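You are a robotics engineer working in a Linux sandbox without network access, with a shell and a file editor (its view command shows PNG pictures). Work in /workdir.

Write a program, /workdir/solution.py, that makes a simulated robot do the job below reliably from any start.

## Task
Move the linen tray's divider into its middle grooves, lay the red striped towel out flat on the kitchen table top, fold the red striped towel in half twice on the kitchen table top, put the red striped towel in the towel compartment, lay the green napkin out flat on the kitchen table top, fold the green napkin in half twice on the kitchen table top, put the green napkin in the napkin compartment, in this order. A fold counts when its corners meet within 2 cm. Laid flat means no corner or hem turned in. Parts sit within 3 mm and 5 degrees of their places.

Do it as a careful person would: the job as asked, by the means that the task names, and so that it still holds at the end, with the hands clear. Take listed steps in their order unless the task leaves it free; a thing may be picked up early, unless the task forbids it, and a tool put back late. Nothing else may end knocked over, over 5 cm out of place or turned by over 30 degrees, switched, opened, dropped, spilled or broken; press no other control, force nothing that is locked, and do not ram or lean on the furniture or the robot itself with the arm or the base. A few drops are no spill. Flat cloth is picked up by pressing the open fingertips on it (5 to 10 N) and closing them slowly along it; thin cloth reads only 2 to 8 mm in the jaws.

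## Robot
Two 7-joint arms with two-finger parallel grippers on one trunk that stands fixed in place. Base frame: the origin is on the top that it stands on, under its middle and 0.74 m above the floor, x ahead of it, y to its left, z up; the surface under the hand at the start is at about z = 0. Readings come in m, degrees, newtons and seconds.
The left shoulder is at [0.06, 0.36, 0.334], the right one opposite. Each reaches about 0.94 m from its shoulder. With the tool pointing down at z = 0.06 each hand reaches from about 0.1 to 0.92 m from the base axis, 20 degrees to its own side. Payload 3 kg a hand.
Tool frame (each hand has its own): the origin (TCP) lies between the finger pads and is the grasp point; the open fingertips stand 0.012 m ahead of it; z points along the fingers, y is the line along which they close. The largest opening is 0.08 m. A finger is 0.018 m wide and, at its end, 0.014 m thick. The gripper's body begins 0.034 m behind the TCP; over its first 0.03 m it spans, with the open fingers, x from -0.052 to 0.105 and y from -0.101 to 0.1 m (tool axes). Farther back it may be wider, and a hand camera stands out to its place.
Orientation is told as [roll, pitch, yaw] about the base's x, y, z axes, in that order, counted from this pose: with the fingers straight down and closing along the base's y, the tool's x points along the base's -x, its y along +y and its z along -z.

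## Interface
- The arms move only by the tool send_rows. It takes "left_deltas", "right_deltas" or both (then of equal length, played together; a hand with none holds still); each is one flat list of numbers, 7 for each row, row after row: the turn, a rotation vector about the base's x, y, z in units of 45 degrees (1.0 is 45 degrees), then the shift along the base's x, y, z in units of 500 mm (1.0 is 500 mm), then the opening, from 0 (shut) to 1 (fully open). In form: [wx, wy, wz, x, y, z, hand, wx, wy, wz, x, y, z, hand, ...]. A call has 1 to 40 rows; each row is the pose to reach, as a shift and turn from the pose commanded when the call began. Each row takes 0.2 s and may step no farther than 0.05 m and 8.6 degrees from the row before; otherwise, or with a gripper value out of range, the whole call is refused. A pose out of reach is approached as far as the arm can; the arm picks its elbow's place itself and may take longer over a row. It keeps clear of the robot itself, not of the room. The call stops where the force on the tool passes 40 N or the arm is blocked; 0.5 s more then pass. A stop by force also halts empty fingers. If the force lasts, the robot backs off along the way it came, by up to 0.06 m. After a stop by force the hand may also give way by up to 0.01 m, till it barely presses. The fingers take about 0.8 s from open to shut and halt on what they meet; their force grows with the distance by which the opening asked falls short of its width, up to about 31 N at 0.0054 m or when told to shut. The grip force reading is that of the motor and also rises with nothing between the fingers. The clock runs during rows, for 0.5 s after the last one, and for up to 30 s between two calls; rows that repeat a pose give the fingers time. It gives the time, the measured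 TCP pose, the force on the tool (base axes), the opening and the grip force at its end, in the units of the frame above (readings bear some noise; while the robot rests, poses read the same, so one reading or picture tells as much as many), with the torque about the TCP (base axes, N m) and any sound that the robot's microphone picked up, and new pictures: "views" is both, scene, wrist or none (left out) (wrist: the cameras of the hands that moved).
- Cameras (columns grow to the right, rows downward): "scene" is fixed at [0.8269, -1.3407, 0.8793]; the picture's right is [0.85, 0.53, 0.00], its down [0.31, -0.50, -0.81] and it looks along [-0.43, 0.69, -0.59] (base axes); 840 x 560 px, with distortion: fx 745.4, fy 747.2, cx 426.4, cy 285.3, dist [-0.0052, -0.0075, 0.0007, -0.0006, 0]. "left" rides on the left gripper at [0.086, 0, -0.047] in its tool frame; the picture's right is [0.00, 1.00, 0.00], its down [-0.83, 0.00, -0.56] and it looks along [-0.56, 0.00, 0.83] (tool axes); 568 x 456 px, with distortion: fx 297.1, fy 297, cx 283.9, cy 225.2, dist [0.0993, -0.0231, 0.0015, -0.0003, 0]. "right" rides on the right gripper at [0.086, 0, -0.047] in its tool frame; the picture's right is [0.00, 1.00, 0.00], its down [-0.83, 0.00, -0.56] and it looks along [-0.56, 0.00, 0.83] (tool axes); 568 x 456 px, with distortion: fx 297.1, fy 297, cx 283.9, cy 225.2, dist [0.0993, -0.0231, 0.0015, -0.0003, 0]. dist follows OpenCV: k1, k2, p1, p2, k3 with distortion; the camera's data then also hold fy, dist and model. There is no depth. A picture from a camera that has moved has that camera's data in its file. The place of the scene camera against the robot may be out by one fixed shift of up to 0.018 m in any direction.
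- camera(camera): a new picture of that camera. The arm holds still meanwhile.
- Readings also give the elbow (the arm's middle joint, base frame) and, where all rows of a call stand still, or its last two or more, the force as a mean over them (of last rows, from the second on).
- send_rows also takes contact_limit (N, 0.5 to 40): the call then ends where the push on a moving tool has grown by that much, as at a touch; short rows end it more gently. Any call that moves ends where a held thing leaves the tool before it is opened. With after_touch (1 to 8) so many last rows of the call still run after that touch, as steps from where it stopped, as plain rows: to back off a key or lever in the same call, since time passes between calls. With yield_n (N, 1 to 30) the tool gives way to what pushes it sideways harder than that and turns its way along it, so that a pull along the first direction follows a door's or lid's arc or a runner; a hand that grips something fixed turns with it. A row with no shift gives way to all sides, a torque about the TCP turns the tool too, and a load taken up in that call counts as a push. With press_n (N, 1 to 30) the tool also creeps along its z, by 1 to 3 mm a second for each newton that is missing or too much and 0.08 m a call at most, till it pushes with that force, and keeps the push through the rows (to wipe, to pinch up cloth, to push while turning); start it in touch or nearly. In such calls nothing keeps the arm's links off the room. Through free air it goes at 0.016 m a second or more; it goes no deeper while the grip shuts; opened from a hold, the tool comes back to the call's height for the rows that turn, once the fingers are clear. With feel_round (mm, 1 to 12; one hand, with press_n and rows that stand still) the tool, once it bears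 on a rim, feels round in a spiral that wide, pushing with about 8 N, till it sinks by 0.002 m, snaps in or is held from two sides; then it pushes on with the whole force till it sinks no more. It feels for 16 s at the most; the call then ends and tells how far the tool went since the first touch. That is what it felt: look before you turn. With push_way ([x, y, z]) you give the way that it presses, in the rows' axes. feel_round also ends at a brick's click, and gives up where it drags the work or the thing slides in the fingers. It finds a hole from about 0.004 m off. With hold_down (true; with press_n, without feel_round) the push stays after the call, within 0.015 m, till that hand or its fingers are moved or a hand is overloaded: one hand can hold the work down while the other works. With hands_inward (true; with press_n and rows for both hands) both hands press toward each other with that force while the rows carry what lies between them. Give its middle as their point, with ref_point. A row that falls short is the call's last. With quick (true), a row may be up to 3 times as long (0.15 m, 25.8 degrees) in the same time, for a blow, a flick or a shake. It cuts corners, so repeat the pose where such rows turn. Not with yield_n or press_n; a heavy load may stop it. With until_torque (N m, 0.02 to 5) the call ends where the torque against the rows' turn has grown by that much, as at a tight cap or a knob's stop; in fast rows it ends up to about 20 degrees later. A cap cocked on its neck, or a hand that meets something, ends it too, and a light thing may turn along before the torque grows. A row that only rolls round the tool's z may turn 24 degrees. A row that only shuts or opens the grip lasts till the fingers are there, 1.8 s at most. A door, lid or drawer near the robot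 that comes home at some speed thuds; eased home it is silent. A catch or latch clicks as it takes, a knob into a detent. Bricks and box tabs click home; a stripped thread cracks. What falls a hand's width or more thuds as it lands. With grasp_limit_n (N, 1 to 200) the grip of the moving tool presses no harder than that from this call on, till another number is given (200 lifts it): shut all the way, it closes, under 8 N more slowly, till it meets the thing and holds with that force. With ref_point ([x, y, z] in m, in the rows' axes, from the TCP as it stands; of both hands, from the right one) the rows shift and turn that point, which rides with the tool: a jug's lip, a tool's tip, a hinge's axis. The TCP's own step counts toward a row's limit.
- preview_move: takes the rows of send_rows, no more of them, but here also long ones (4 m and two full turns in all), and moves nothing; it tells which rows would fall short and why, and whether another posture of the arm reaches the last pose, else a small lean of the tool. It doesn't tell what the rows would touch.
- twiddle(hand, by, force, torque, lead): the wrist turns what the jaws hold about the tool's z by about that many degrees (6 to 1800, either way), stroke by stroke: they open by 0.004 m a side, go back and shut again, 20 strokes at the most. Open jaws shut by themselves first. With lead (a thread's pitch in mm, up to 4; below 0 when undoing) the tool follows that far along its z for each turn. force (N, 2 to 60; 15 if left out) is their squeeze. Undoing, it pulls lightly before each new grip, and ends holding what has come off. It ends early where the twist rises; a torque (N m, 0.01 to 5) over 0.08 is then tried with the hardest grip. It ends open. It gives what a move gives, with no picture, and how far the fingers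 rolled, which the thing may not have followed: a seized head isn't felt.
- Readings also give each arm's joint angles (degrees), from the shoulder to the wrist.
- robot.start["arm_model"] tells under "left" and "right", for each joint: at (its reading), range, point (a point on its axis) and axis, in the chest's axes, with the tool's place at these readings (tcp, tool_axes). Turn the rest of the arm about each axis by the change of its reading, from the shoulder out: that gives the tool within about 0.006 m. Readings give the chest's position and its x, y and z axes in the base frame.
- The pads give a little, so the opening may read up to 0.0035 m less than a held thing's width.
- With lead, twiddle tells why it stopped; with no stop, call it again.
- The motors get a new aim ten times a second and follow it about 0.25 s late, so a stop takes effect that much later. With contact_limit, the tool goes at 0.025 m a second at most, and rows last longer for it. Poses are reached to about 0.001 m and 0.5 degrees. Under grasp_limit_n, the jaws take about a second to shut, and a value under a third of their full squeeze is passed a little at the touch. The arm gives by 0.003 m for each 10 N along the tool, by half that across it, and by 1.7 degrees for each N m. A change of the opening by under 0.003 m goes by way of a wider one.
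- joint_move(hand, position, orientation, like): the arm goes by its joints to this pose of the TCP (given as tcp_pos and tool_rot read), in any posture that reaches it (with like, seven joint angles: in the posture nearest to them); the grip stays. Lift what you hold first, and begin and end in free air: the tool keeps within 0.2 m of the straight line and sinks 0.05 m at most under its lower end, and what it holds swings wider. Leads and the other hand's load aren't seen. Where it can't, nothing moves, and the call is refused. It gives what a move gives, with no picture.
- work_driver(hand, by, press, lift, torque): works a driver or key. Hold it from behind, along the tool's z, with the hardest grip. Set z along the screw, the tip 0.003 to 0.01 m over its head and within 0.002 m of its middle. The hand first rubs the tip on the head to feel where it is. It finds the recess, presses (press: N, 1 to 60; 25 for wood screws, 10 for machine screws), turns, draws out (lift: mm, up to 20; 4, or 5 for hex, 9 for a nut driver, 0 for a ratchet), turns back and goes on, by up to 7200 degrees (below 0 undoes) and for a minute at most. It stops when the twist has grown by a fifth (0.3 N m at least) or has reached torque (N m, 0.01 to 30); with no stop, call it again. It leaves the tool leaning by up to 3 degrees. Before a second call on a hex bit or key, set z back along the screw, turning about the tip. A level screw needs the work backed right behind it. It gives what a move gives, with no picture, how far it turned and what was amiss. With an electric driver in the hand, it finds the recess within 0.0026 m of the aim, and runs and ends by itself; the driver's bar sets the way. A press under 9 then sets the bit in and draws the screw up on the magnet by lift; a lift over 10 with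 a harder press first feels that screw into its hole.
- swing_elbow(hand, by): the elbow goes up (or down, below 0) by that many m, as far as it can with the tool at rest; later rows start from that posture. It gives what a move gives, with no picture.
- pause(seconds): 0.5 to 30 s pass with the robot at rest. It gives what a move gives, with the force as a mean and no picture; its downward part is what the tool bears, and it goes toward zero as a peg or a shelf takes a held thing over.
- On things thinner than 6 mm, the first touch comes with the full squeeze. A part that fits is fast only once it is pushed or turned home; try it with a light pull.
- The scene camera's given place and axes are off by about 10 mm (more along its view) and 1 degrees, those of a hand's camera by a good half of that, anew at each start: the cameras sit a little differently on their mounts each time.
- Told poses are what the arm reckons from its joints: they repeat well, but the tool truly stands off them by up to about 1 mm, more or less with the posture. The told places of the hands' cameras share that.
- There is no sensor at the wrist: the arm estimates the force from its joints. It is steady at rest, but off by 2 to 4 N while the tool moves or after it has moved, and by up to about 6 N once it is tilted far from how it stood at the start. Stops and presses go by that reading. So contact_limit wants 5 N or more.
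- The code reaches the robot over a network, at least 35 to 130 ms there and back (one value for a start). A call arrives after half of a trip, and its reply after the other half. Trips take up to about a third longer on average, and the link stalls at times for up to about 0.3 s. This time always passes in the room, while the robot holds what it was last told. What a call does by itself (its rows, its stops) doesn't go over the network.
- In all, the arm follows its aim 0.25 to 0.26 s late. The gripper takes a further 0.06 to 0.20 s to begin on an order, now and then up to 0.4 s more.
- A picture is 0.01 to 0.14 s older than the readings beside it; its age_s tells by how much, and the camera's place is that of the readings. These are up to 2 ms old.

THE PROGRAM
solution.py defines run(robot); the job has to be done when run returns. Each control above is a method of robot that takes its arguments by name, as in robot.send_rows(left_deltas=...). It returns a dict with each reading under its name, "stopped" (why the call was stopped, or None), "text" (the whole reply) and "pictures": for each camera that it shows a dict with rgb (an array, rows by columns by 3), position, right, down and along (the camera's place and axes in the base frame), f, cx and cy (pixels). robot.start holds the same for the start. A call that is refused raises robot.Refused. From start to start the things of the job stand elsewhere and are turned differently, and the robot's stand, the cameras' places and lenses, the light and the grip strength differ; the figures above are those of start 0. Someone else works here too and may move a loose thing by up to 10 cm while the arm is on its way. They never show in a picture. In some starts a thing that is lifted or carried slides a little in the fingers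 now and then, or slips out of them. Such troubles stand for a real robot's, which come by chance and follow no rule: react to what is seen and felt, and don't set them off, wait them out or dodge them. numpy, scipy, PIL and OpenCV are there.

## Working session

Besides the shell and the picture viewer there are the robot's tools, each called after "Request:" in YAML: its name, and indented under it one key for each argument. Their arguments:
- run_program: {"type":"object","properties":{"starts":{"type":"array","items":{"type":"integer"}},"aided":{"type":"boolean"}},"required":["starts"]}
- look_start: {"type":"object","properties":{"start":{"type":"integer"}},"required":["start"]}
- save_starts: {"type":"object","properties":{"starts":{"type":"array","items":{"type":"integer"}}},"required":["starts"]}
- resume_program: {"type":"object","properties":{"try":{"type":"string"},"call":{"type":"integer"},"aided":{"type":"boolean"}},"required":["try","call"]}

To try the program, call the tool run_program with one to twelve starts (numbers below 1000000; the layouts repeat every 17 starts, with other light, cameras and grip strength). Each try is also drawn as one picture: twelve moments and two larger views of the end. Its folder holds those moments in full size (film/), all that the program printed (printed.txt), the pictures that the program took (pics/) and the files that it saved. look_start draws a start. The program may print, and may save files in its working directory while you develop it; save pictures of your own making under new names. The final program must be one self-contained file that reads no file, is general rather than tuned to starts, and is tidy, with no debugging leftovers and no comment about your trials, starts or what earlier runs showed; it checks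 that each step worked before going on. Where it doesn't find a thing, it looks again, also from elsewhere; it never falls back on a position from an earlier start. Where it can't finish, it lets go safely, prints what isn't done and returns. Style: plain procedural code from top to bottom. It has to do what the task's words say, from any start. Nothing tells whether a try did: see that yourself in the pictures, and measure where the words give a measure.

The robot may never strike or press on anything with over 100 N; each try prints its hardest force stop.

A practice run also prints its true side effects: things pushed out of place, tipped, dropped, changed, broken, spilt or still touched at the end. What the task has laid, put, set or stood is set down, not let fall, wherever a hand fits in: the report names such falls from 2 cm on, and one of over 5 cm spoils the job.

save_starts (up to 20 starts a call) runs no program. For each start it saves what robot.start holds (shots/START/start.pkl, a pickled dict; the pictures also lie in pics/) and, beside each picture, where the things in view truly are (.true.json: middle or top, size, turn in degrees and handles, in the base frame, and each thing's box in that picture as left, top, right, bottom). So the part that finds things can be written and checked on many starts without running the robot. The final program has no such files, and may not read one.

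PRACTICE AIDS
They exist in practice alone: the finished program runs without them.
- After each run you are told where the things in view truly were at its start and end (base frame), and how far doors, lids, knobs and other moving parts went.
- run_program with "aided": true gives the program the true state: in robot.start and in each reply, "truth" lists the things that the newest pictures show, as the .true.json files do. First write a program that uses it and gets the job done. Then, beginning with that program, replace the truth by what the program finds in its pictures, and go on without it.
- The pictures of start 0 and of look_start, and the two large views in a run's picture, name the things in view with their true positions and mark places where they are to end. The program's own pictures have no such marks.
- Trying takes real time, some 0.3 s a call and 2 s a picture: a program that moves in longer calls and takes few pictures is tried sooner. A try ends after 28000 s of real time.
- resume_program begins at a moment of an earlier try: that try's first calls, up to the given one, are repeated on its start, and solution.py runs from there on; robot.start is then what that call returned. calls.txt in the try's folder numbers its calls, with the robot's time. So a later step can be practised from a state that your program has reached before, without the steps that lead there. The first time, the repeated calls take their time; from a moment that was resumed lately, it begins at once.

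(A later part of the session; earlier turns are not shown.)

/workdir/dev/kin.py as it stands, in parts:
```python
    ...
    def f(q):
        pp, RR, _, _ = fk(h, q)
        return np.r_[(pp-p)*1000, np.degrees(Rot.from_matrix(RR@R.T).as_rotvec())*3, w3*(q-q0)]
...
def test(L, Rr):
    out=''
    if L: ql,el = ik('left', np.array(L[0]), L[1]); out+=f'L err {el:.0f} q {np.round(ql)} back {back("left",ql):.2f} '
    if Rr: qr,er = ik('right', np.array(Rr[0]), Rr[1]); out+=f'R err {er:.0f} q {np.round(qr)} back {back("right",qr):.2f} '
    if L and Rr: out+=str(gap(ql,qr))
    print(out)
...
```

View /workdir/tmp/m.jpg

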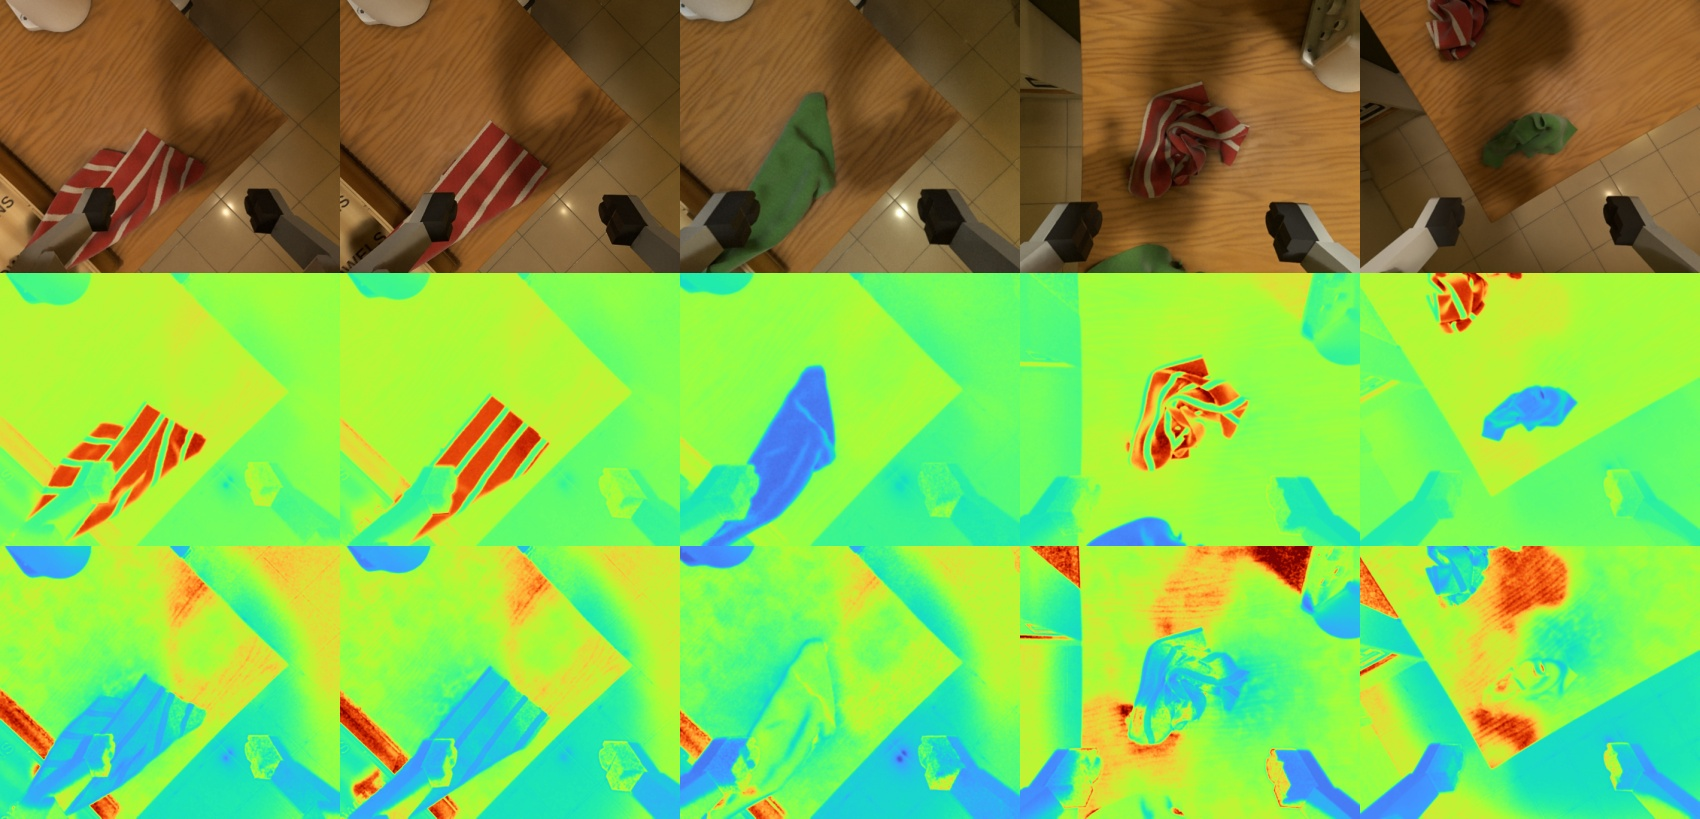

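```bash
cd /workdir; ls; ls dev runs; cat dev/base.py; cat dev/kin.py
```

```text
dev
pics
runs
shots
solution.py
start0
tmp
dev:
base.py
chroma.py
e1.py
e2.py
e3.py
kin.py
mont.py

runs:
002_start0
003_start0
003_start1
003_start2
003_start3
004_start0
004_start1
004_start10
004_start11
004_start12
004_start14
004_start15
004_start16
004_start3
004_start4
004_start7
004_start8
import time, pickle
import numpy as np, cv2
from scipy.spatial.transform import Rotation as Rot

R0 = np.diag([-1.0, 1.0, -1.0])
S = {}

def rot(roll=0, pitch=0, yaw=0):
    return Rot.from_euler('xyz', [roll, pitch, yaw], degrees=True).as_matrix() @ R0

def rpy(R):
    return Rot.from_matrix(R @ R0).as_euler('xyz', degrees=True)

def note(r):
    if 'left_tcp_pos' in r or 'right_tcp_pos' in r:
        S['last'] = {**S.get('last', {}), **r}
    return r

def init(robot):
    S['robot'] = robot
    note(robot.start)
    S['open'] = {h: (1.0 if S['last'][h + '_gripper_width'] > 0.07 else 0.0 if S['last'][h + '_gripper_width'] < 0.012 else S['last'][h + '_gripper_width'] / 0.08) for h in ('left', 'right')}
    S['t0'] = time.time(); S['n'] = 0

def pos(h): return np.array(S['last'][h + '_tcp_pos'], float)
def ori(h): return rot(*S['last'][h + '_tool_rot'])

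def log(tag, r=None):
    L = S['last']
    print(f"[{time.time()-S['t0']:.0f}s clk {L['clock']:.1f}] {tag}", 'STOP ' + str(r.get('stopped')) if r and r.get('stopped') else '', flush=True)

def show(h):
    L = S['last']
    print('   ', h, L[h+'_tcp_pos'], L[h+'_tool_rot'], 'F', L[h+'_contact_force'], 'w', L[h+'_gripper_width'], 'g', L[h+'_grasp_force'], 'q', L[h+'_joint angles'], flush=True)

def plan(ways, step=0.045, turn=8.0):
    """ways: {hand: [(pos, R, open), ...]} equal length -> {hand: [(p, R, o)]}"""
    cur = {h: (pos(h), ori(h), S['open'][h]) for h in ways}
    out = {h: [] for h in ways}
    for k in range(len(next(iter(ways.values())))):
        n = 1; tg = {}
        for h in ways:
            p, R, o = ways[h][k]
            p = cur[h][0] if p is None else np.array(p, float)
            R = cur[h][1] if R is None else R
            o = cur[h][2] if o is None else o
            w = Rot.from_matrix(R @ cur[h][1].T).as_rotvec()
            tg[h] = (p, R, o, w)
            n = max(n, int(np.ceil(np.linalg.norm(p - cur[h][0]) / step - 1e-6)), int(np.ceil(np.degrees(np.linalg.norm(w)) / turn - 1e-6)))
        for h in ways:
            p, R, o, w = tg[h]
            for i in range(1, n + 1):
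                f = i / n
                out[h].append((cur[h][0] + f * (p - cur[h][0]), Rot.from_rotvec(f * w).as_matrix() @ cur[h][1], cur[h][2] + f * (o - cur[h][2])))
            cur[h] = (p, R, o)
    return out

def deltas(h, rows):
    p0, Ra = pos(h), ori(h)
    d = []
    for p, R, o in rows:
        d += list(Rot.from_matrix(R @ Ra.T).as_rotvec() / (np.pi / 4)) + list((p - p0) / 0.5) + [min(1, max(0, o))]
    return [float(x) for x in d]

def play(rows, **kw):
    n = len(next(iter(rows.values())))
    views = kw.pop('views', None)
    for a in range(0, n, 40):
        args = {h + '_deltas': deltas(h, rows[h][a:a + 40]) for h in rows}
        if views and a + 40 >= n: args['views'] = views
        r = note(S['robot'].send_rows(**args, **kw))
        for h in rows: S['open'][h] = rows[h][a:a + 40][-1][2]
        extra = [l for l in r['text'].split('\n') if 'short' in l or 'left the' in l or 'sound' in l or 'slid' in l]
        if extra:
            print('   !!', extra); r['short'] = True
        if r['stopped'] or extra: break
    return r

def go(ways, step=0.045, turn=8.0, **kw):
    return play(plan(ways, step, turn), **kw)

def mv(h, p=None, R=None, o=None, **kw):
    return go({h: [(p, R, o)]}, **kw)

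def snap(cam, name=None):
    r = S['robot'].camera(camera=cam)
    p = r['pictures'][cam]
    S['truth'] = r.get('truth')
    S['n'] += 1
    pickle.dump({'pic': p, 'truth': r.get('truth'), 'last': {k: v for k, v in S['last'].items() if k not in ('pictures',)}}, open(f"s{S['n']:03d}_{name or cam}.pkl", 'wb'))
    return p

def thing(name, truth=None):
    t = truth or S['truth']
    if isinstance(t, dict): t = t.get('things', t)
    for x in t:
        if x['name'] == name: return x

BASE = {'left': np.array([0.06, 0.36]), 'right': np.array([0.06, -0.36])}
def azim(h, p): return np.degrees(np.arctan2(p[1] - BASE[h][1], p[0] - BASE[h][0]))
def Rz(a): return Rot.from_euler('z', a, degrees=True).as_matrix()
def lean(R, d, a):
    """tilt so the fingers point toward horizontal direction d (deg) by a deg"""
    ax = np.array([np.sin(np.radians(d)), -np.cos(np.radians(d)), 0])
    return Rot.from_rotvec(ax * np.radians(a)).as_matrix() @ R
def pick_yaw(h, p, close_dir, pref=0):
    """yaw whose closing line is along close_dir (deg); nearest to azimuth + pref"""
    a = azim(h, p) + pref
    y = close_dir - 90
    return a + (y - a + 90) % 180 - 90
def hold(hs, n, **kw):
    return play({h: [(pos(h), ori(h), S['open'][h])] * n for h in hs}, **kw)
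def pinch(h, p, yaw, o=0.5, z0=0.1, tag='', force=8):
    R = rot(0, 0, yaw) if np.isscalar(yaw) else yaw
    r = go({h: [([p[0], p[1], z0], R, o), ([p[0], p[1], 0.018 + max(0, p[2])], None, None)]}); log('above' + tag, r); show(h)
    rows = {h: [(pos(h), R, x) for x in [o] * 5 + list(np.linspace(o, 0, 6))[1:] + [0, 0]]}
    r = play(rows, press_n=force); log('pinch' + tag, r); show(h)
    return r
def corners(name, r=None):
    return np.array(thing(name)['own_corners'])
def look(h, c, z=0.42, yaw=0, name=None):
    R = rot(0, 34, yaw)
    p = np.array([c[0], c[1], z]) - R @ np.array([0.086, 0, -0.047])
    r = mv(h, p, R, 1.0); log('look', r); show(h)
    return snap(h, name)
import numpy as np, pickle
from scipy.spatial.transform import Rotation as Rot
from scipy.optimize import least_squares
M = pickle.load(open('/workdir/shots/0/start.pkl','rb'))['arm_model']
R0 = np.diag([-1.0, 1.0, -1.0])
def rot(roll=0, pitch=0, yaw=0): return Rot.from_euler('xyz', [roll, pitch, yaw], degrees=True).as_matrix() @ R0
def lean(R, d, a):
    ax = np.array([np.sin(np.radians(d)), -np.cos(np.radians(d)), 0])
    return Rot.from_rotvec(ax * np.radians(a)).as_matrix() @ R
def rodr(a, t):
    K = np.array([[0,-a[2],a[1]],[a[2],0,-a[0]],[-a[1],a[0],0]])
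    return np.eye(3)+np.sin(t)*K+(1-np.cos(t))*K@K
def fk(h, q):
    m = M[h]; R = np.eye(3); t = np.array([0,0,0.334]); P=[]; A=[]
    for i in range(7):
        a = np.array(m['axis'][i]); a=a/np.linalg.norm(a); p = np.array(m['point'][i])
        P.append(R@p+t); A.append(R@a)
        Ri = rodr(a, np.radians(q[i]-m['at'][i]))
        t = t + R@(p - Ri@p); R = R@Ri
    return R@np.array(m['tcp'])+t, R@np.array(m['tool_axes']).T, np.array(P), np.array(A)
def ik(h, p, R, q0=None, w3=0.02):
    lo, hi = np.array(M[h]['range']).T
    if q0 is None:
        az = np.degrees(np.arctan2(p[1]-(0.36 if h=='left' else -0.36), p[0]-0.06)); s = -1 if h=='left' else 1
        yaw = Rot.from_matrix(R@R0).as_euler('xyz',degrees=True)[2]
        q7 = (s*(az-yaw)+225)%360-225
        q0 = np.array([s*az, 10, 0, 120, 0, 50, q7])
    q0 = np.clip(q0, lo+1, hi-1)
    def f(q):
        pp, RR, _, _ = fk(h, q)
        return np.r_[(pp-p)*1000, np.degrees(Rot.from_matrix(RR@R.T).as_rotvec())*3, w3*(q-q0)]
    r = least_squares(f, q0, bounds=(lo, hi))
    return r.x, np.linalg.norm(r.fun[:6])
def caps(h, q):
    p, R, P, A = fk(h, q); x,y,z = R.T
    sh, j3, el, wr = P[0], P[2], P[3], P[4]
    f = A[4]*np.sign(A[4]@(wr-el)); back = wr - f*0.384
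    return [('base', sh-[0,0,0.33], sh, 0.07), ('sh', sh-A[1]*0.06, sh+A[1]*0.06, 0.065), ('upper', sh, j3, 0.06), ('el', el-A[3]*0.06, el+A[3]*0.06, 0.06),
            ('fore', back+f*0.04, wr, 0.058), ('wr', wr-A[5]*0.05, wr+A[5]*0.05, 0.052), ('l7', p-z*0.265, p-z*0.11, 0.046),
            ('hand', p-z*0.065-y*0.072, p-z*0.065+y*0.072, 0.033), ('cam', p-z*0.06-x*0.035, p-z*0.055+x*0.09, 0.02), ('fing', p, p-z*0.04, 0.015)]
def segd(a,b,c,d):
    s = np.linspace(0,1,15)[:,None]
    return np.linalg.norm((a+s*(b-a))[:,None]-(c+s*(d-c))[None],axis=2).min()
def gap(ql, qr):
    return min((round(segd(a[1],a[2],b[1],b[2])-a[3]-b[3],3), a[0], b[0]) for a in caps('left',ql) for b in caps('right',qr))
def back(h,q): return min(min(c[1][0],c[2][0])-c[3] for c in caps(h,q))
def test(L, Rr):
    out=''
    if L: ql,el = ik('left', np.array(L[0]), L[1]); out+=f'L err {el:.0f} q {np.round(ql)} back {back("left",ql):.2f} '
    if Rr: qr,er = ik('right', np.array(Rr[0]), Rr[1]); out+=f'R err {er:.0f} q {np.round(qr)} back {back("right",qr):.2f} '
    if L and Rr: out+=str(gap(ql,qr))
    print(out)
if __name__=='__main__':
    print(back('right',[-41.1, -51.0, -21.3, 168.1, -21.0, 55.4, 31.4]), back('right',[-40.7, -54.5, -18.9, 170.0, -19.9, 57.5, 33.2]), back('right',M['right']['at']))
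    print(gap([94.2, -84.8, -58.2, 135.6, -64.4, 121.6, 22.1],[10.2, 16.1, 54.1, 98.3, -40.4, 14.4, 30.0]))
    print(fk('right',[10.2, 16.1, 54.1, 98.3, -40.4, 14.4, 30.0])[0])
    for r in [0.24,0.26,0.28,0.3,0.34,0.38]:
        for z in [0.014,0.1,0.2,0.3,0.4,0.55]:
            print(r,z,end=' '); test(([0.06+r*0.9,0.36+r*0.436,z],rot(0,0,-90)),None)
```

```bash
cd /workdir; cat dev/e3.py; cat shots/0/*scene*.true.json 2>/dev/null | head -150; ls shots/0 shots/0/pics
```

```text
def ang(d): return np.degrees(np.arctan2(d[1], d[0]))
def unit(d): return d / np.linalg.norm(d)
def run(robot):
    init(robot)
    seed = int(abs(robot.start['right_tcp_pos'][0]) * 10000)
    name = 'green napkin' if seed % 2 else 'red striped towel'
    print(name)
    nap = name[0] == 'g'
    D = 0.445 if nap else 0.505
    tw = thing(name, robot.start['truth'])
    go({'left': [([0.40, 0.72, 0.35], rot(0, 0, 0), 1)]})
    look('right', tw['centre'], 0.42, -30)
    C = corners(name); cen = np.array(tw['centre'])
    k = 1 if nap else 3
    d = unit(cen[:2] - C[k, :2])
    p = C[k].copy(); p[:2] += 0.025 * d
    yaw = pick_yaw('right', p, ang(d), 30)
    pinch('right', p, yaw)
    H = 0.62
    out = BASE['right'] + max(0.42, np.linalg.norm(p[:2] - BASE['right'])) * unit(p[:2] - BASE['right'])
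    r = go({'right': [([p[0], p[1], 0.05], None, None), ([out[0], out[1], 0.2], None, None), ([0.42, -0.62, H], lean(rot(0, 0, 0), -20, 20), None), ([0.55, -0.25, H], lean(rot(0, 0, 30), 30, 40), None), ([0.45, 0.30, 0.58], lean(rot(0, 0, 60), 60, 60), None)]}); log('carry', r); show('right')
    snap('right'); C = corners(name); print(C)
    k2 = int(np.argmin(C[:, 2])); Lh = pos('right')[2] - C[k2, 2]
    r = go({'right': [([0.45, 0.33, Lh - 0.02], None, None), ([0.45, 0.36 - Lh * 0.55, 0.16], lean(rot(0, 0, 60), 80, 45), None), ([0.45, 0.42 - Lh, 0.13], None, None)]}, step=0.035); log('lay', r); show('right')
    look('left', [0.45, 0.33], 0.40, -45); C = corners(name); print(C)
    d = unit(pos('right')[:2] - C[k2, :2])
    p = C[k2].copy(); p[:2] += 0.016 * d
    pinch('left', p, pick_yaw('left', p, ang(d)))
    snap('left')
    mv('right', o=1.0); hold(['right'], 2)
    r = go({'left': [([p[0], p[1], 0.2], None, None), ([0.46, 0.22, 0.58], None, None)], 'right': [([0.45, -0.15, 0.25], None, None), ([0.48, -0.25, 0.3], rot(0, 20, 30), None)]}); log('lift', r); show('left'); show('right')
    hold(['left'], 5); snap('left'); print(corners(name))
    r = go({'left': [([0.45, 0.13, D - 0.01], None, None), ([0.45, 0.15 + D * 0.7, 0.15], None, None), ([0.45, 0.18 + D, 0.04], None, None)]}, step=0.035); log('lay', r); show('left')
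    look('right', [0.45, 0.25], 0.40, 60); C = corners(name); print(C)
    k3 = (k2 + 2) % 4
    d = unit(pos('left')[:2] - C[k3, :2])
    p = C[k3].copy(); p[:2] += 0.016 * d
    pinch('right', p, pick_yaw('right', p, ang(d)))
    snap('right')
    yl = 0.60; yr = yl - D + 0.025
    r = go({'left': [([0.45, pos('left')[1] - 0.02, 0.15], None, None), ([0.33, yl, 0.30], None, None)], 'right': [([p[0], p[1], 0.15], None, None), ([0.33, yr, 0.30], None, None)]}); log('lift', r); show('left'); show('right')
    hold(['left'], 5); snap('scene'); print(corners(name))
    r = go({'left': [([0.31, yl, 0.24], None, None), ([0.50, yl, 0.05], None, None), ([0.56, yl, 0.04], None, None)], 'right': [([0.31, yr, 0.24], None, None), ([0.50, yr, 0.05], None, None), ([0.56, yr, 0.04], None, None)]}, step=0.03); log('lay2', r); show('left'); show('right')
    mv('right', o=0.6); hold(['right'], 2)
    mv('right', pos('right') + [0, 0, 0.15])
    look('right', [0.42, 0.25], 0.42, 60); C = corners(name); print(C)
    snap('scene')
shots/0:
pics
start.pkl

shots/0/pics:
000_left.json
000_left.png
000_left.true.json
000_right.json
000_right.png
000_right.true.json
000_scene.json
000_scene.png
000_scene.true.json
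```

View /workdir/start0/pics/000_scene.png

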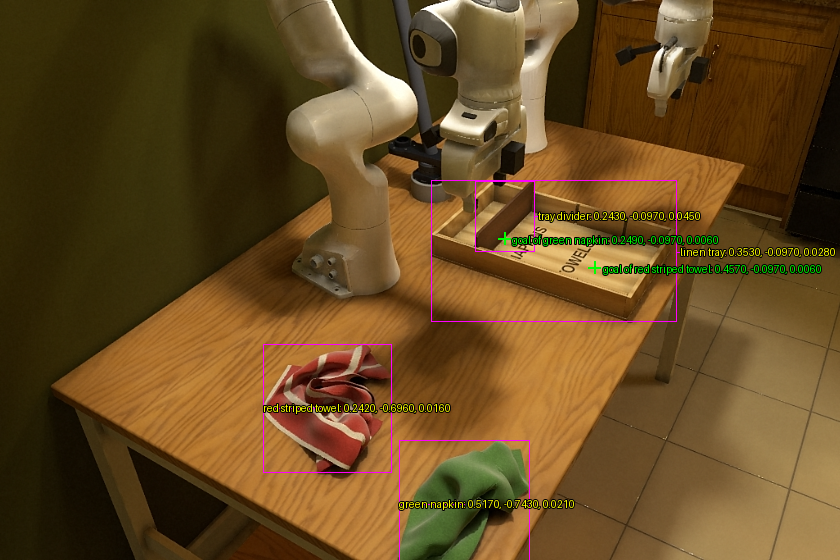

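```bash
cd /workdir; python3 -c "
import json
d=json.load(open('shots/0/pics/000_scene.true.json'))
for t in (d if isinstance(d,list) else d.get('things',d)): print(json.dumps(t))
"; ls runs/004_start0; tail -30 runs/004_start0/printed.txt
```

```text
{"name": "tray divider", "centre": [0.243, -0.097, 0.045], "size": [0.264, 0.006, 0.078], "yaw": 90.0, "tilt": 0, "foot_top_z": [0.006, 0.084], "box": [475, 181, 534, 251]}
{"name": "red striped towel", "centre": [0.242, -0.696, 0.016], "corners": [[0.217, -0.559, 0.005], [0.106, -0.653, 0.002], [0.153, -0.764, 0.001], [0.337, -0.789, 0.005]], "top_z": 0.055, "own_corners": [[0.243, -0.768, 0.003], [0.321, -0.677, 0.001], [0.282, -0.594, 0.01], [0.106, -0.653, 0.002]], "lies_open": 0.27, "box": [263, 344, 391, 472]}
{"name": "towel compartment", "top": [0.457, -0.097, 0.006], "size": [0.254, 0.196], "yaw": 90.0}
{"name": "green napkin", "centre": [0.517, -0.743, 0.021], "corners": [[0.532, -0.615, 0.001], [0.476, -0.867, 0.014], [0.542, -0.896, 0.018], [0.542, -0.628, 0.001]], "top_z": 0.06, "own_corners": [[0.494, -0.744, 0.001], [0.532, -0.615, 0.001], [0.465, -0.693, 0.001], [0.52, -0.891, 0.002]], "lies_open": 0.24, "box": [399, 440, 529, 574]}
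{"name": "napkin compartment", "top": [0.249, -0.097, 0.006], "size": [0.254, 0.196], "yaw": 90.0}
{"name": "linen tray", "centre": [0.353, -0.097, 0.028], "size": [0.276, 0.424, 0.055], "yaw": 90.0, "tilt": 0, "foot_top_z": [0.0, 0.055], "box": [431, 180, 676, 321]}
calls.txt
film
film.png
pics
printed.txt
s001_right.pkl
s002_right.pkl
s003_left.pkl
solution.py
[84s clk 29.0] lay 
    right [0.4499, -0.1593, 0.1302] [19.4, -42.0, 52.7] F [2.3, -0.4, 1.2] w 0.0 g 22.4 q [-69.9, 49.9, 68.2, 158.0, -34.0, -0.4, -37.4]
[88s clk 31.8] look 
    left [0.4812, 0.2979, 0.3126] [0.1, 34.0, -44.9] F [-0.6, -2.3, 1.6] w 0.08 g 0.0 q [29.1, -1.5, -12.9, 121.9, -16.0, 90.2, -24.4]
[[ 0.243 -0.765  0.002]
 [ 0.321 -0.677  0.001]
 [ 0.276 -0.597  0.008]
 [ 0.084 -0.648  0.002]]
   !! ['left hand out of reach, approached as far as the arm can: row 11 (row 11: the arm would meet the other arm; short by 0.007 m and 0.0 degrees)']
[92s clk 34.7] above 
    left [0.4119, -0.1458, 0.2152] [2.7, 18.7, -29.9] F [-1.2, 27.5, 13.1] w 0.0567 g 0.0 q [51.8, 29.4, 2.2, 92.2, 4.0, 76.8, 22.1]
Traceback (most recent call last):
  File "solution.py", line 153, in run
    pinch('left', p, pick_yaw('left', p, ang(d)))
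    ~~~~~^^^^^^^^^^^^^^^^^^^^^^^^^^^^^^^^^^^^^^^^
  File "solution.py", line 117, in pinch
    r = play(rows, press_n=force); log('pinch' + tag, r); show(h)
  File "solution.py", line 71, in play
    r = note(S['robot'].send_rows(**args, **kw))
             ~~~~~~~~~~~~~~~~~~~~^^^^^^^^^^^^^^
Refused: row 1 steps farther than a row can; nothing moved
```

```bash
cd /workdir/dev; cat > lib.py <<'EOF'
import time, pickle, traceback
import numpy as np, cv2
from scipy.spatial.transform import Rotation as Rot

R0 = np.diag([-1.0, 1.0, -1.0])
S = {}
HANDS = ('left', 'right')
BASE = {'left': np.array([0.06, 0.36]), 'right': np.array([0.06, -0.36])}
OTHER = {'left': 'right', 'right': 'left'}
SIDE = {'left': 1, 'right': -1}
class Fail(Exception): pass

def rot(roll=0, pitch=0, yaw=0): return Rot.from_euler('xyz', [roll, pitch, yaw], degrees=True).as_matrix() @ R0
def ang(d): return float(np.degrees(np.arctan2(d[1], d[0])))
def unit(d): return np.asarray(d, float) / np.linalg.norm(d)
def dirn(a): return np.array([np.cos(np.radians(a)), np.sin(np.radians(a))])
def wrap(a, period=360): return (a + period / 2) % period - period / 2
def azim(h, p): return ang(np.asarray(p[:2]) - BASE[h])
def tilt(d, a):
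    return Rot.from_rotvec(np.array([np.sin(np.radians(d)), -np.cos(np.radians(d)), 0]) * np.radians(a)).as_matrix()

def log(*a):
    t = ' '.join(str(np.round(x, 4).tolist()) if isinstance(x, (np.ndarray, float)) else str(x) for x in a)
    with open('log.txt', 'a') as f: f.write(f"[{time.time()-S['t0']:.0f}s {S['last']['clock']:.1f} c{S['calls']}] {t}\n")
def st(h):
    L = S['last']
    return f"{h[0].upper()} {L[h+'_tcp_pos']} {L[h+'_tool_rot']} F{L[h+'_contact_force']} w{L[h+'_gripper_width']} g{L[h+'_grasp_force']} q{[int(x) for x in L[h+'_joint angles']]}"

def call(name, **kw):
    r = getattr(S['robot'], name)(**kw)
    S['calls'] += 1
    if 'left_tcp_pos' in r or 'right_tcp_pos' in r: S['last'].update({k: v for k, v in r.items() if k not in ('pictures', 'truth')})
    if r.get('truth'): S['truth'] = r['truth']
    return r

def init(robot):
    S.update(robot=robot, last={k: v for k, v in robot.start.items() if k not in ('pictures', 'truth')}, t0=time.time(), n=0, calls=0, truth=robot.start.get('truth'))
    S['open'] = {h: (0.0 if width(h) < 0.012 else width(h)) for h in HANDS}
    S['aim'] = {}
    for h in HANDS:
        R = ori(h); z = R[:, 2]
        T = Rot.align_vectors([z], [[0, 0, -1]])[0]
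        yaw = Rot.from_matrix(T.inv().as_matrix() @ R @ R0).as_euler('xyz', degrees=True)[2]
        mid = azim(h, pos(h)) - 45 * SIDE[h]
        S['aim'][h] = [mid + wrap(yaw - mid), T.as_rotvec()[:2]]

def pos(h): return np.array(S['last'][h + '_tcp_pos'], float)
def ori(h): return rot(*S['last'][h + '_tool_rot'])
def width(h): return S['last'][h + '_gripper_width']
def yaw_of(h): return S['aim'][h][0]

def needed_lean(h, p):
    r = np.linalg.norm(np.asarray(p[:2]) - BASE[h])
    for a in sorted(range(-45, 86), key=abs):
        s, c = np.sin(np.radians(a)), np.cos(np.radians(a))
        wr, wz = r - 0.21 * s - 0.088 * c, p[2] + 0.21 * c - 0.088 * s - 0.334
        if np.hypot(wr, wz) <= 0.685 and wr >= np.interp(p[2], [0.03, 0.15], [0.2, 0.25]): return a
    return 70 if r > 0.4 else -45

def lean_vec(d, a): return np.array([np.sin(np.radians(d)), -np.cos(np.radians(d))]) * np.radians(a)

def W(p=None, yaw=None, o=None, lean=None):
    """lean: None = as needed for reach, or (direction, degrees)"""
    return dict(p=p, yaw=yaw, o=o, lean=lean)

def plan(ways, step=0.045, turn=7.5):
    cur = {h: (pos(h), S['aim'][h][0], np.array(S['aim'][h][1]), S['open'][h]) for h in ways}
    out = {h: [] for h in ways}
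    for k in range(len(next(iter(ways.values())))):
        n = 1; tg = {}
        for h in ways:
            w = ways[h][k]; c = cur[h]
            p = c[0] if w['p'] is None else np.array(w['p'], float)
            yaw = c[1] if w['yaw'] is None else w['yaw']
            lv = lean_vec(*w['lean']) if w['lean'] is not None else c[2] if w['p'] is None else lean_vec(azim(h, p), needed_lean(h, p))
            o = c[3] if w['o'] is None else w['o']
            tg[h] = (p, yaw, lv, o)
            n = max(n, int(np.ceil(np.linalg.norm(p - c[0]) / step - 1e-6)), int(np.ceil(np.hypot(yaw - c[1], 1.25 * np.degrees(np.linalg.norm(lv - c[2]))) / turn - 1e-6)))
        for h in ways:
            out[h] += [tuple(a + i / n * (b - a) for a, b in zip(cur[h], tg[h])) for i in range(1, n + 1)]
            cur[h] = tg[h]
    return out

def Rof(yaw, lv): return Rot.from_rotvec([lv[0], lv[1], 0]).as_matrix() @ rot(0, 0, yaw)

def deltas(h, rows):
    p0, Ra = pos(h), ori(h)
    d = []
    for p, yaw, lv, o in rows:
        d += list(Rot.from_matrix(Rof(yaw, lv) @ Ra.T).as_rotvec() / (np.pi / 4)) + list((p - p0) / 0.5) + [min(1, max(0, o / 0.08))]
    return [float(x) for x in d]

def sync(h, yaw):
    R = ori(h); T = Rot.align_vectors([R[:, 2]], [[0, 0, -1]])[0]
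    y = Rot.from_matrix(T.inv().as_matrix() @ R @ R0).as_euler('xyz', degrees=True)[2]
    S['aim'][h] = [yaw + wrap(y - yaw), T.as_rotvec()[:2]]

def play(rows, **kw):
    n = len(next(iter(rows.values())))
    for a in range(0, n, 20 if n > 40 or any(abs(rows[h][-1][1] - yaw_of(h)) > 150 for h in rows) else 40):
        b = a + (20 if n > 40 or any(abs(rows[h][-1][1] - yaw_of(h)) > 150 for h in rows) or a else 40)
        part = {h: rows[h][a:b] for h in rows}
        r = call('send_rows', **{h + '_deltas': deltas(h, part[h]) for h in rows}, **kw)
        extra = [l for l in r['text'].split('\n') if 'short' in l or 'left the' in l or 'sound' in l or 'slid' in l]
        r['short'] = any('short' in l for l in extra)
        for h in rows:
            S['open'][h] = part[h][-1][3]
            if r['stopped'] or r['short']: sync(h, min(part[h], key=lambda x: Rot.from_matrix(Rof(x[1], x[2]) @ ori(h).T).magnitude())[1])
            else: S['aim'][h] = [part[h][-1][1], part[h][-1][2]]
        if extra or r['stopped']: log('   !!', r['stopped'], extra, *[st(h) for h in rows])
        if r['stopped'] or r['short']: break
    return r

def go(ways, step=0.045, turn=7.5, **kw): return play(plan(ways, step, turn), **kw)
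def must(ways, tries=2, **kw):
    r = go(ways, **kw)
    while r['stopped'] or r['short']:
        if r['stopped'] and 'left the' in r['stopped']: raise Fail('slip')
        if all(w[-1]['p'] is None or np.linalg.norm(pos(h) - w[-1]['p']) < 0.012 for h, w in ways.items()): break
        if tries == 0: raise Fail('stuck')
        tries -= 1
        for h in ways: elbow_up(h)
        r = go({h: w[-1:] for h, w in ways.items()}, **kw)
    return r
def mv(h, p=None, yaw=None, o=None, lean=None, **kw): return must({h: [W(p, yaw, o, lean)]}, **kw)
def still(h, o=None): return (pos(h), S['aim'][h][0], S['aim'][h][1], S['open'][h] if o is None else o)
def hold(hs, n, **kw): return play({h: [still(h)] * n for h in hs}, **kw)
def elbow_up(h, lim=0):
    if abs(S['last'][h + '_joint angles'][2]) >= lim:
        try: call('swing_elbow', hand=h, by=0.3); log('elbow', st(h))
        except S['robot'].Refused as e: log('elbow refused', e)

def snap(cam, name=''):
    r = call('camera', camera=cam)
    p = r['pictures'][cam]
    S['n'] += 1
    ok, png = cv2.imencode('.png', p['rgb'][:, :, ::-1])
    pickle.dump({'pic': {**p, 'rgb': None}, 'png': png, 'truth': r.get('truth'), 'last': {k: v for k, v in S['last'].items() if k != 'arm_model'}}, open(f"s{S['n']:03d}_{cam}_{name}.pkl", 'wb'))
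    return p

def thing(name):
    for x in S['truth']:
        if x['name'] == name: return x
def corners(name):
    t = thing(name)
    return None if t is None else np.array(t['own_corners'])

def pick_yaw(h, p, close_dir, pref=None):
    a = azim(h, p) - 30 * SIDE[h] if pref is None else pref
    return a + wrap(close_dir - 90 - a, 180)

def view(h, cam, yaw, fwd, o=0.08):
    """waypoint that puts the camera at cam, looking fwd degrees from straight down toward yaw"""
    p = np.array(cam, float) - tilt(yaw, fwd - 34) @ rot(0, 0, yaw) @ np.array([0.086, 0, -0.047])
    return W(p, yaw, o, (yaw, fwd - 34))
EOF
python3 - <<'EOF'
import sys; sys.path.insert(0,'/workdir/dev')
import kin, lib, numpy as np
from lib import *
def T(h,w):
    p=np.array(w['p']); lv = lean_vec(*w['lean']) if w['lean'] is not None else lean_vec(azim(h,p), needed_lean(h,p))
    return (p, Rof(w['yaw'], lv))
def t(L=None,R=None):
    if L and L['lean'] is None: print('leanL',needed_lean('left',L['p']),end=' ')
    if R and R['lean'] is None: print('leanR',needed_lean('right',R['p']),end=' ')
    kin.test(T('left',L) if L else None, T('right',R) if R else None)
print('right holds, left side view'); t(view('left',(0.45,0.78,0.40),-90,59), W((0.45,0.33,0.58),60))
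t(view('left',(0.45,0.78,0.40),-90,59), W((0.45,0.38,0.52),60))
print('right trail end, left looks/pinches')
t(view('left',(0.45,0.42,0.30),-90,20), W((0.45,0.02,0.24),60,lean=(80,45)))
t(W((0.45,0.28,0.1),0), W((0.45,0.02,0.24),60,lean=(80,45)))
t(W((0.45,0.28,0.014),0), W((0.45,0.08,0.12),60,lean=(80,45)))
t(W((0.45,0.28,0.12),0), W((0.45,0.08,0.12),60,lean=(80,45)))
print('left holds, right side view'); t(W((0.45,0.14,0.58),-45), view('right',(0.45,-0.28,0.40),90,59))
t(W((0.45,0.50,0.24),-45,lean=(-90,30)), view('right',(0.42,0.10,0.30),70,25))
t(W((0.45,0.50,0.24),-45,lean=(-90,30)), W((0.45,0.25,0.014),0))
t(W((0.45,0.50,0.24),-45,lean=(-90,30)), W((0.45,0.25,0.12),0))
t(W((0.45,0.50,0.24),-45), W((0.45,0.25,0.12),0))
print('front edge')
for yl,yr in [(0.53,0.05),(0.5,0.1),(0.5,0.21)]:
  for x,z in [(0.66,0.33),(0.66,0.05),(0.33,0.06),(0.29,0.02)]:
    t(W((x,yl,z),-90),W((x,yr,z),90))
print('same, cameras inward')
for yl,yr in [(0.5,0.1),(0.5,0.21)]:
  for x,z in [(0.66,0.33),(0.29,0.02)]:
    t(W((x,yl,z),90),W((x,yr,z),-90))
EOF
```

```text
right holds, left side view
leanR 41 L err 0 q [ -43.    2.   -3.  106.   17.   91. -139.] back -0.05 R err 0 q [61. 25.  0. 63. -0. 51.  1.] back -0.06 (np.float64(0.115), 'el', 'hand')
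leanR 45 L err 0 q [ -43.    2.   -3.  106.   17.   91. -139.] back -0.05 R err 0 q [62. 32.  0. 63. -0. 40.  2.] back -0.06 (np.float64(0.111), 'el', 'wr')
right trail end, left looks/pinches
L err 0 q [ -1. -18.   7. 154. -16.  47. -72.] back -0.10 R err 0 q [ 44.   1.  -0. 139.  86.  25. -93.] back -0.05 (np.float64(0.217), 'wr', 'hand')
leanL 0 L err 0 q [ 12.   4.   0. 156.   0.  19.  12.] back -0.02 R err 0 q [ 44.   1.  -0. 139.  86.  25. -93.] back -0.05 (np.float64(0.154), 'hand', 'fing')
leanL 0 L err 0 q [ 12.  22.   0. 153.   0.   5.  12.] back -0.02 R err 0 q [  58.   23.  -10.  126.  111.   26. -114.] back -0.06 (np.float64(0.086), 'hand', 'fing')
leanL 0 L err 0 q [ 12.   1.   0. 157.   0.  23.  12.] back -0.02 R err 0 q [  58.   23.  -10.  126.  111.   26. -114.] back -0.06 (np.float64(0.095), 'hand', 'hand')
left holds, right side view
leanL 0 L err 0 q [ 29. -17.   0. 100.   0.  97. -16.] back -0.08 R err 0 q [ 28. -28. -11. 141.  21.  60. -81.] back -0.13 (np.float64(0.247), 'hand', 'wr')
L err 0 q [-22.  -7.  -8. 141.  28.  65. -91.] back -0.03 R err 0 q [ 55.  29.  -1.  89.  -2.  70. -15.] back -0.05 (np.float64(0.213), 'wr', 'l7')
leanR 0 L err 0 q [-22.  -7.  -8. 141.  28.  65. -91.] back -0.03 R err 0 q [57. 57.  0. 79.  0. 44. 57.] back -0.06 (np.float64(0.169), 'hand', 'l7')
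leanR 0 L err 0 q [-22.  -7.  -8. 141.  28.  65. -91.] back -0.03 R err 0 q [57. 45.  0. 83.  0. 52. 57.] back -0.06 (np.float64(0.138), 'fing', 'hand')
leanL 0 leanR 0 L err 0 q [-20. -15.   0. 150.   0.  45. -65.] back -0.08 R err 0 q [57. 45.  0. 83.  0. 52. 57.] back -0.06 (np.float64(0.097), 'wr', 'l7')
front edge
leanL 0 leanR 0 L err 0 q [ -16.   13.   -0.  102.    0.   65. -106.] back -0.02 R err 0 q [ 34.  34.  -0.  70.   0.  76. -56.] back -0.04 (np.float64(0.313), 'wr', 'wr')
leanL 0 leanR 0 L err 0 q [ -16.   37.    0.  110.    0.   33. -106.] back -0.02 R err 0 q [ 34.  53.   0.  80.   0.  47. -56.] back -0.04 (np.float64(0.313), 'wr', 'wr')
leanL 0 leanR 0 L err 0 q [ -32.    5.   -0.  169.   -0.    6. -122.] back -0.04 R err 0 q [ 57.  21.   0. 138.   0.  20. -33.] back -0.06 (np.float64(0.229), 'sh', 'wr')
leanL -1 leanR 0 L err 0 q [ -36.   15.   -0.  171.    0.   -5. -126.] back -0.04 R err 0 q [ 61.  26.   0. 141.   0.  13. -29.] back -0.06 (np.float64(0.219), 'sh', 'l7')
leanL 0 leanR 4 L err 0 q [ -13.   12.   -0.  103.    0.   65. -103.] back -0.02 R err 0 q [ 37.  38.  -0.  64.   0.  74. -53.] back -0.04 (np.float64(0.248), 'wr', 'l7')
leanL 0 leanR 0 L err 0 q [ -13.   37.    0.  111.    0.   32. -103.] back -0.02 R err 0 q [ 37.  59.   0.  69.   0.  52. -53.] back -0.04 (np.float64(0.242), 'wr', 'l7')
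leanL 0 leanR 0 L err 0 q [ -27.    4.   -0.  172.   -0.    4. -117.] back -0.03 R err 0 q [ 60.  26.   0. 130.   0.  24. -30.] back -0.06 (np.float64(0.191), 'sh', 'wr')
leanL -6 leanR 0 L err 0 q [ -31.   13.   -0.  172.   -0.    2. -121.] back -0.04 R err 0 q [ 63.  30.   0. 132.   0.  18. -27.] back -0.06 (np.float64(0.181), 'sh', 'l7')
leanL 0 leanR 23 L err 0 q [ -13.   12.   -0.  103.    0.   65. -103.] back -0.02 R err 0 q [ 44.  42.  -0.  64.   0.  51. -47.] back -0.05 (np.float64(0.174), 'wr', 'l7')
leanL 0 leanR 20 L err 0 q [ -13.   37.    0.  111.    0.   32. -103.] back -0.02 R err 0 q [ 44.  66.  -0.  63.   0.  32. -47.] back -0.05 (np.float64(0.169), 'wr', 'l7')
leanL 0 leanR 0 L err 0 q [ -27.    4.   -0.  172.   -0.    4. -117.] back -0.03 R err 0 q [ 65.  37.   0. 108.   0.  35. -25.] back -0.06 (np.float64(0.114), 'wr', 'l7')
leanL -6 leanR 0 L err 0 q [ -31.   13.   -0.  172.   -0.    2. -121.] back -0.04 R err 0 q [ 68.  40.   0. 111.   0.  29. -22.] back -0.06 (np.float64(0.111), 'sh', 'wr')
same, cameras inward
leanL 0 leanR 4 L err 0 q [-13.  12.   0. 103.   0.  65.  77.] back -0.02 R err 0 q [ 55.  42. -29.  63.  20.  76. 119.] back -0.05 (np.float64(0.182), 'cam', 'cam')
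leanL -6 leanR 0 L err 0 q [-31.  13.  -0. 172.  -0.   2.  59.] back -0.04 R err 0 q [  63.   30.    0.  132.    0.   18. -207.] back -0.06 (np.float64(0.181), 'sh', 'l7')
leanL 0 leanR 23 L err 0 q [-13.  12.   0. 103.   0.  65.  77.] back -0.02 R err 0 q [ 67.  49. -41.  62.  36.  56. 119.] back -0.06 (np.float64(0.091), 'cam', 'cam')
leanL -6 leanR 0 L err 0 q [-31.  13.  -0. 172.  -0.   2.  59.] back -0.04 R err 0 q [  68.   40.    0.  111.    0.   29. -202.] back -0.06 (np.float64(0.073), 'cam', 'cam')
```

```bash
cd /workdir; python3 - <<'EOF'
import pickle,glob
fs=sorted(glob.glob('runs/00[34]*/s*.pkl')); print(len(fs))
d=pickle.load(open(fs[0],'rb')); print({k:(v if k!='rgb' else v.shape) for k,v in d['pic'].items()})
for f in fs:
    d=pickle.load(open(f,'rb')); 
    ts=[(t['name'][:3],t.get('lies_open')) for t in d['truth'] or [] if 'lies_open' in t]
    if any((x[1] or 0)>0.5 for x in ts): print(f,ts)
EOF
cat dev/mont.py; cat runs/004_start0/calls.txt | head -20
```

```text
86
{'position': array([ 0.2423, -0.6965,  0.4193]), 'right': array([ 0.5026,  0.8646, -0.002 ]), 'down': array([ 0.8646, -0.5026,  0.0023]), 'along': array([ 0.001, -0.003, -1.   ]), 'f': 297.1, 'cx': 283.9, 'cy': 225.2, 'fy': 297.0, 'dist': array([ 0.0993, -0.0231,  0.0015, -0.0003,  0.    ]), 'model': 'radial', 'age_s': 0.118, 'rgb': (456, 568, 3)}
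runs/004_start14/s006_right.pkl [('red', 0.61), ('gre', 0.25)]
runs/004_start14/s007_right.pkl [('red', 0.62), ('gre', 0.25)]
runs/004_start7/s006_right.pkl [('red', 0.3), ('gre', 0.59)]
runs/004_start7/s007_right.pkl [('red', 0.3), ('gre', 0.59)]
import sys, cv2, numpy as np
out = sys.argv[1]; cols = int(sys.argv[2]); W = int(sys.argv[3]); fs = sys.argv[4:]
ims = []
for f in fs:
    im = cv2.imread(f)
    im = cv2.resize(im, (W, int(im.shape[0] * W / im.shape[1])), interpolation=cv2.INTER_AREA if W < im.shape[1] else cv2.INTER_CUBIC)
    cv2.putText(im, f.split('/')[-1][:-4], (4, 14), 0, 0.45, (255, 255, 0), 1)
    ims.append(im)
H = max(i.shape[0] for i in ims)
ims = [np.pad(i, ((0, H - i.shape[0]), (0, 0), (0, 0))) for i in ims]
while len(ims) % cols: ims.append(ims[0] * 0)
cv2.imwrite(out, np.vstack([np.hstack(ims[r:r + cols]) for r in range(0, len(ims), cols)]), [cv2.IMWRITE_JPEG_QUALITY, 92])
1 4.1 s send_rows
2 6.1 s send_rows
3 6.2 s camera
4 9.6 s send_rows
5 13.8 s send_rows
6 22.7 s send_rows
7 23.7 s send_rows
8 23.8 s camera
9 29.0 s send_rows
10 31.8 s send_rows
11 31.9 s camera
12 34.7 s send_rows
```

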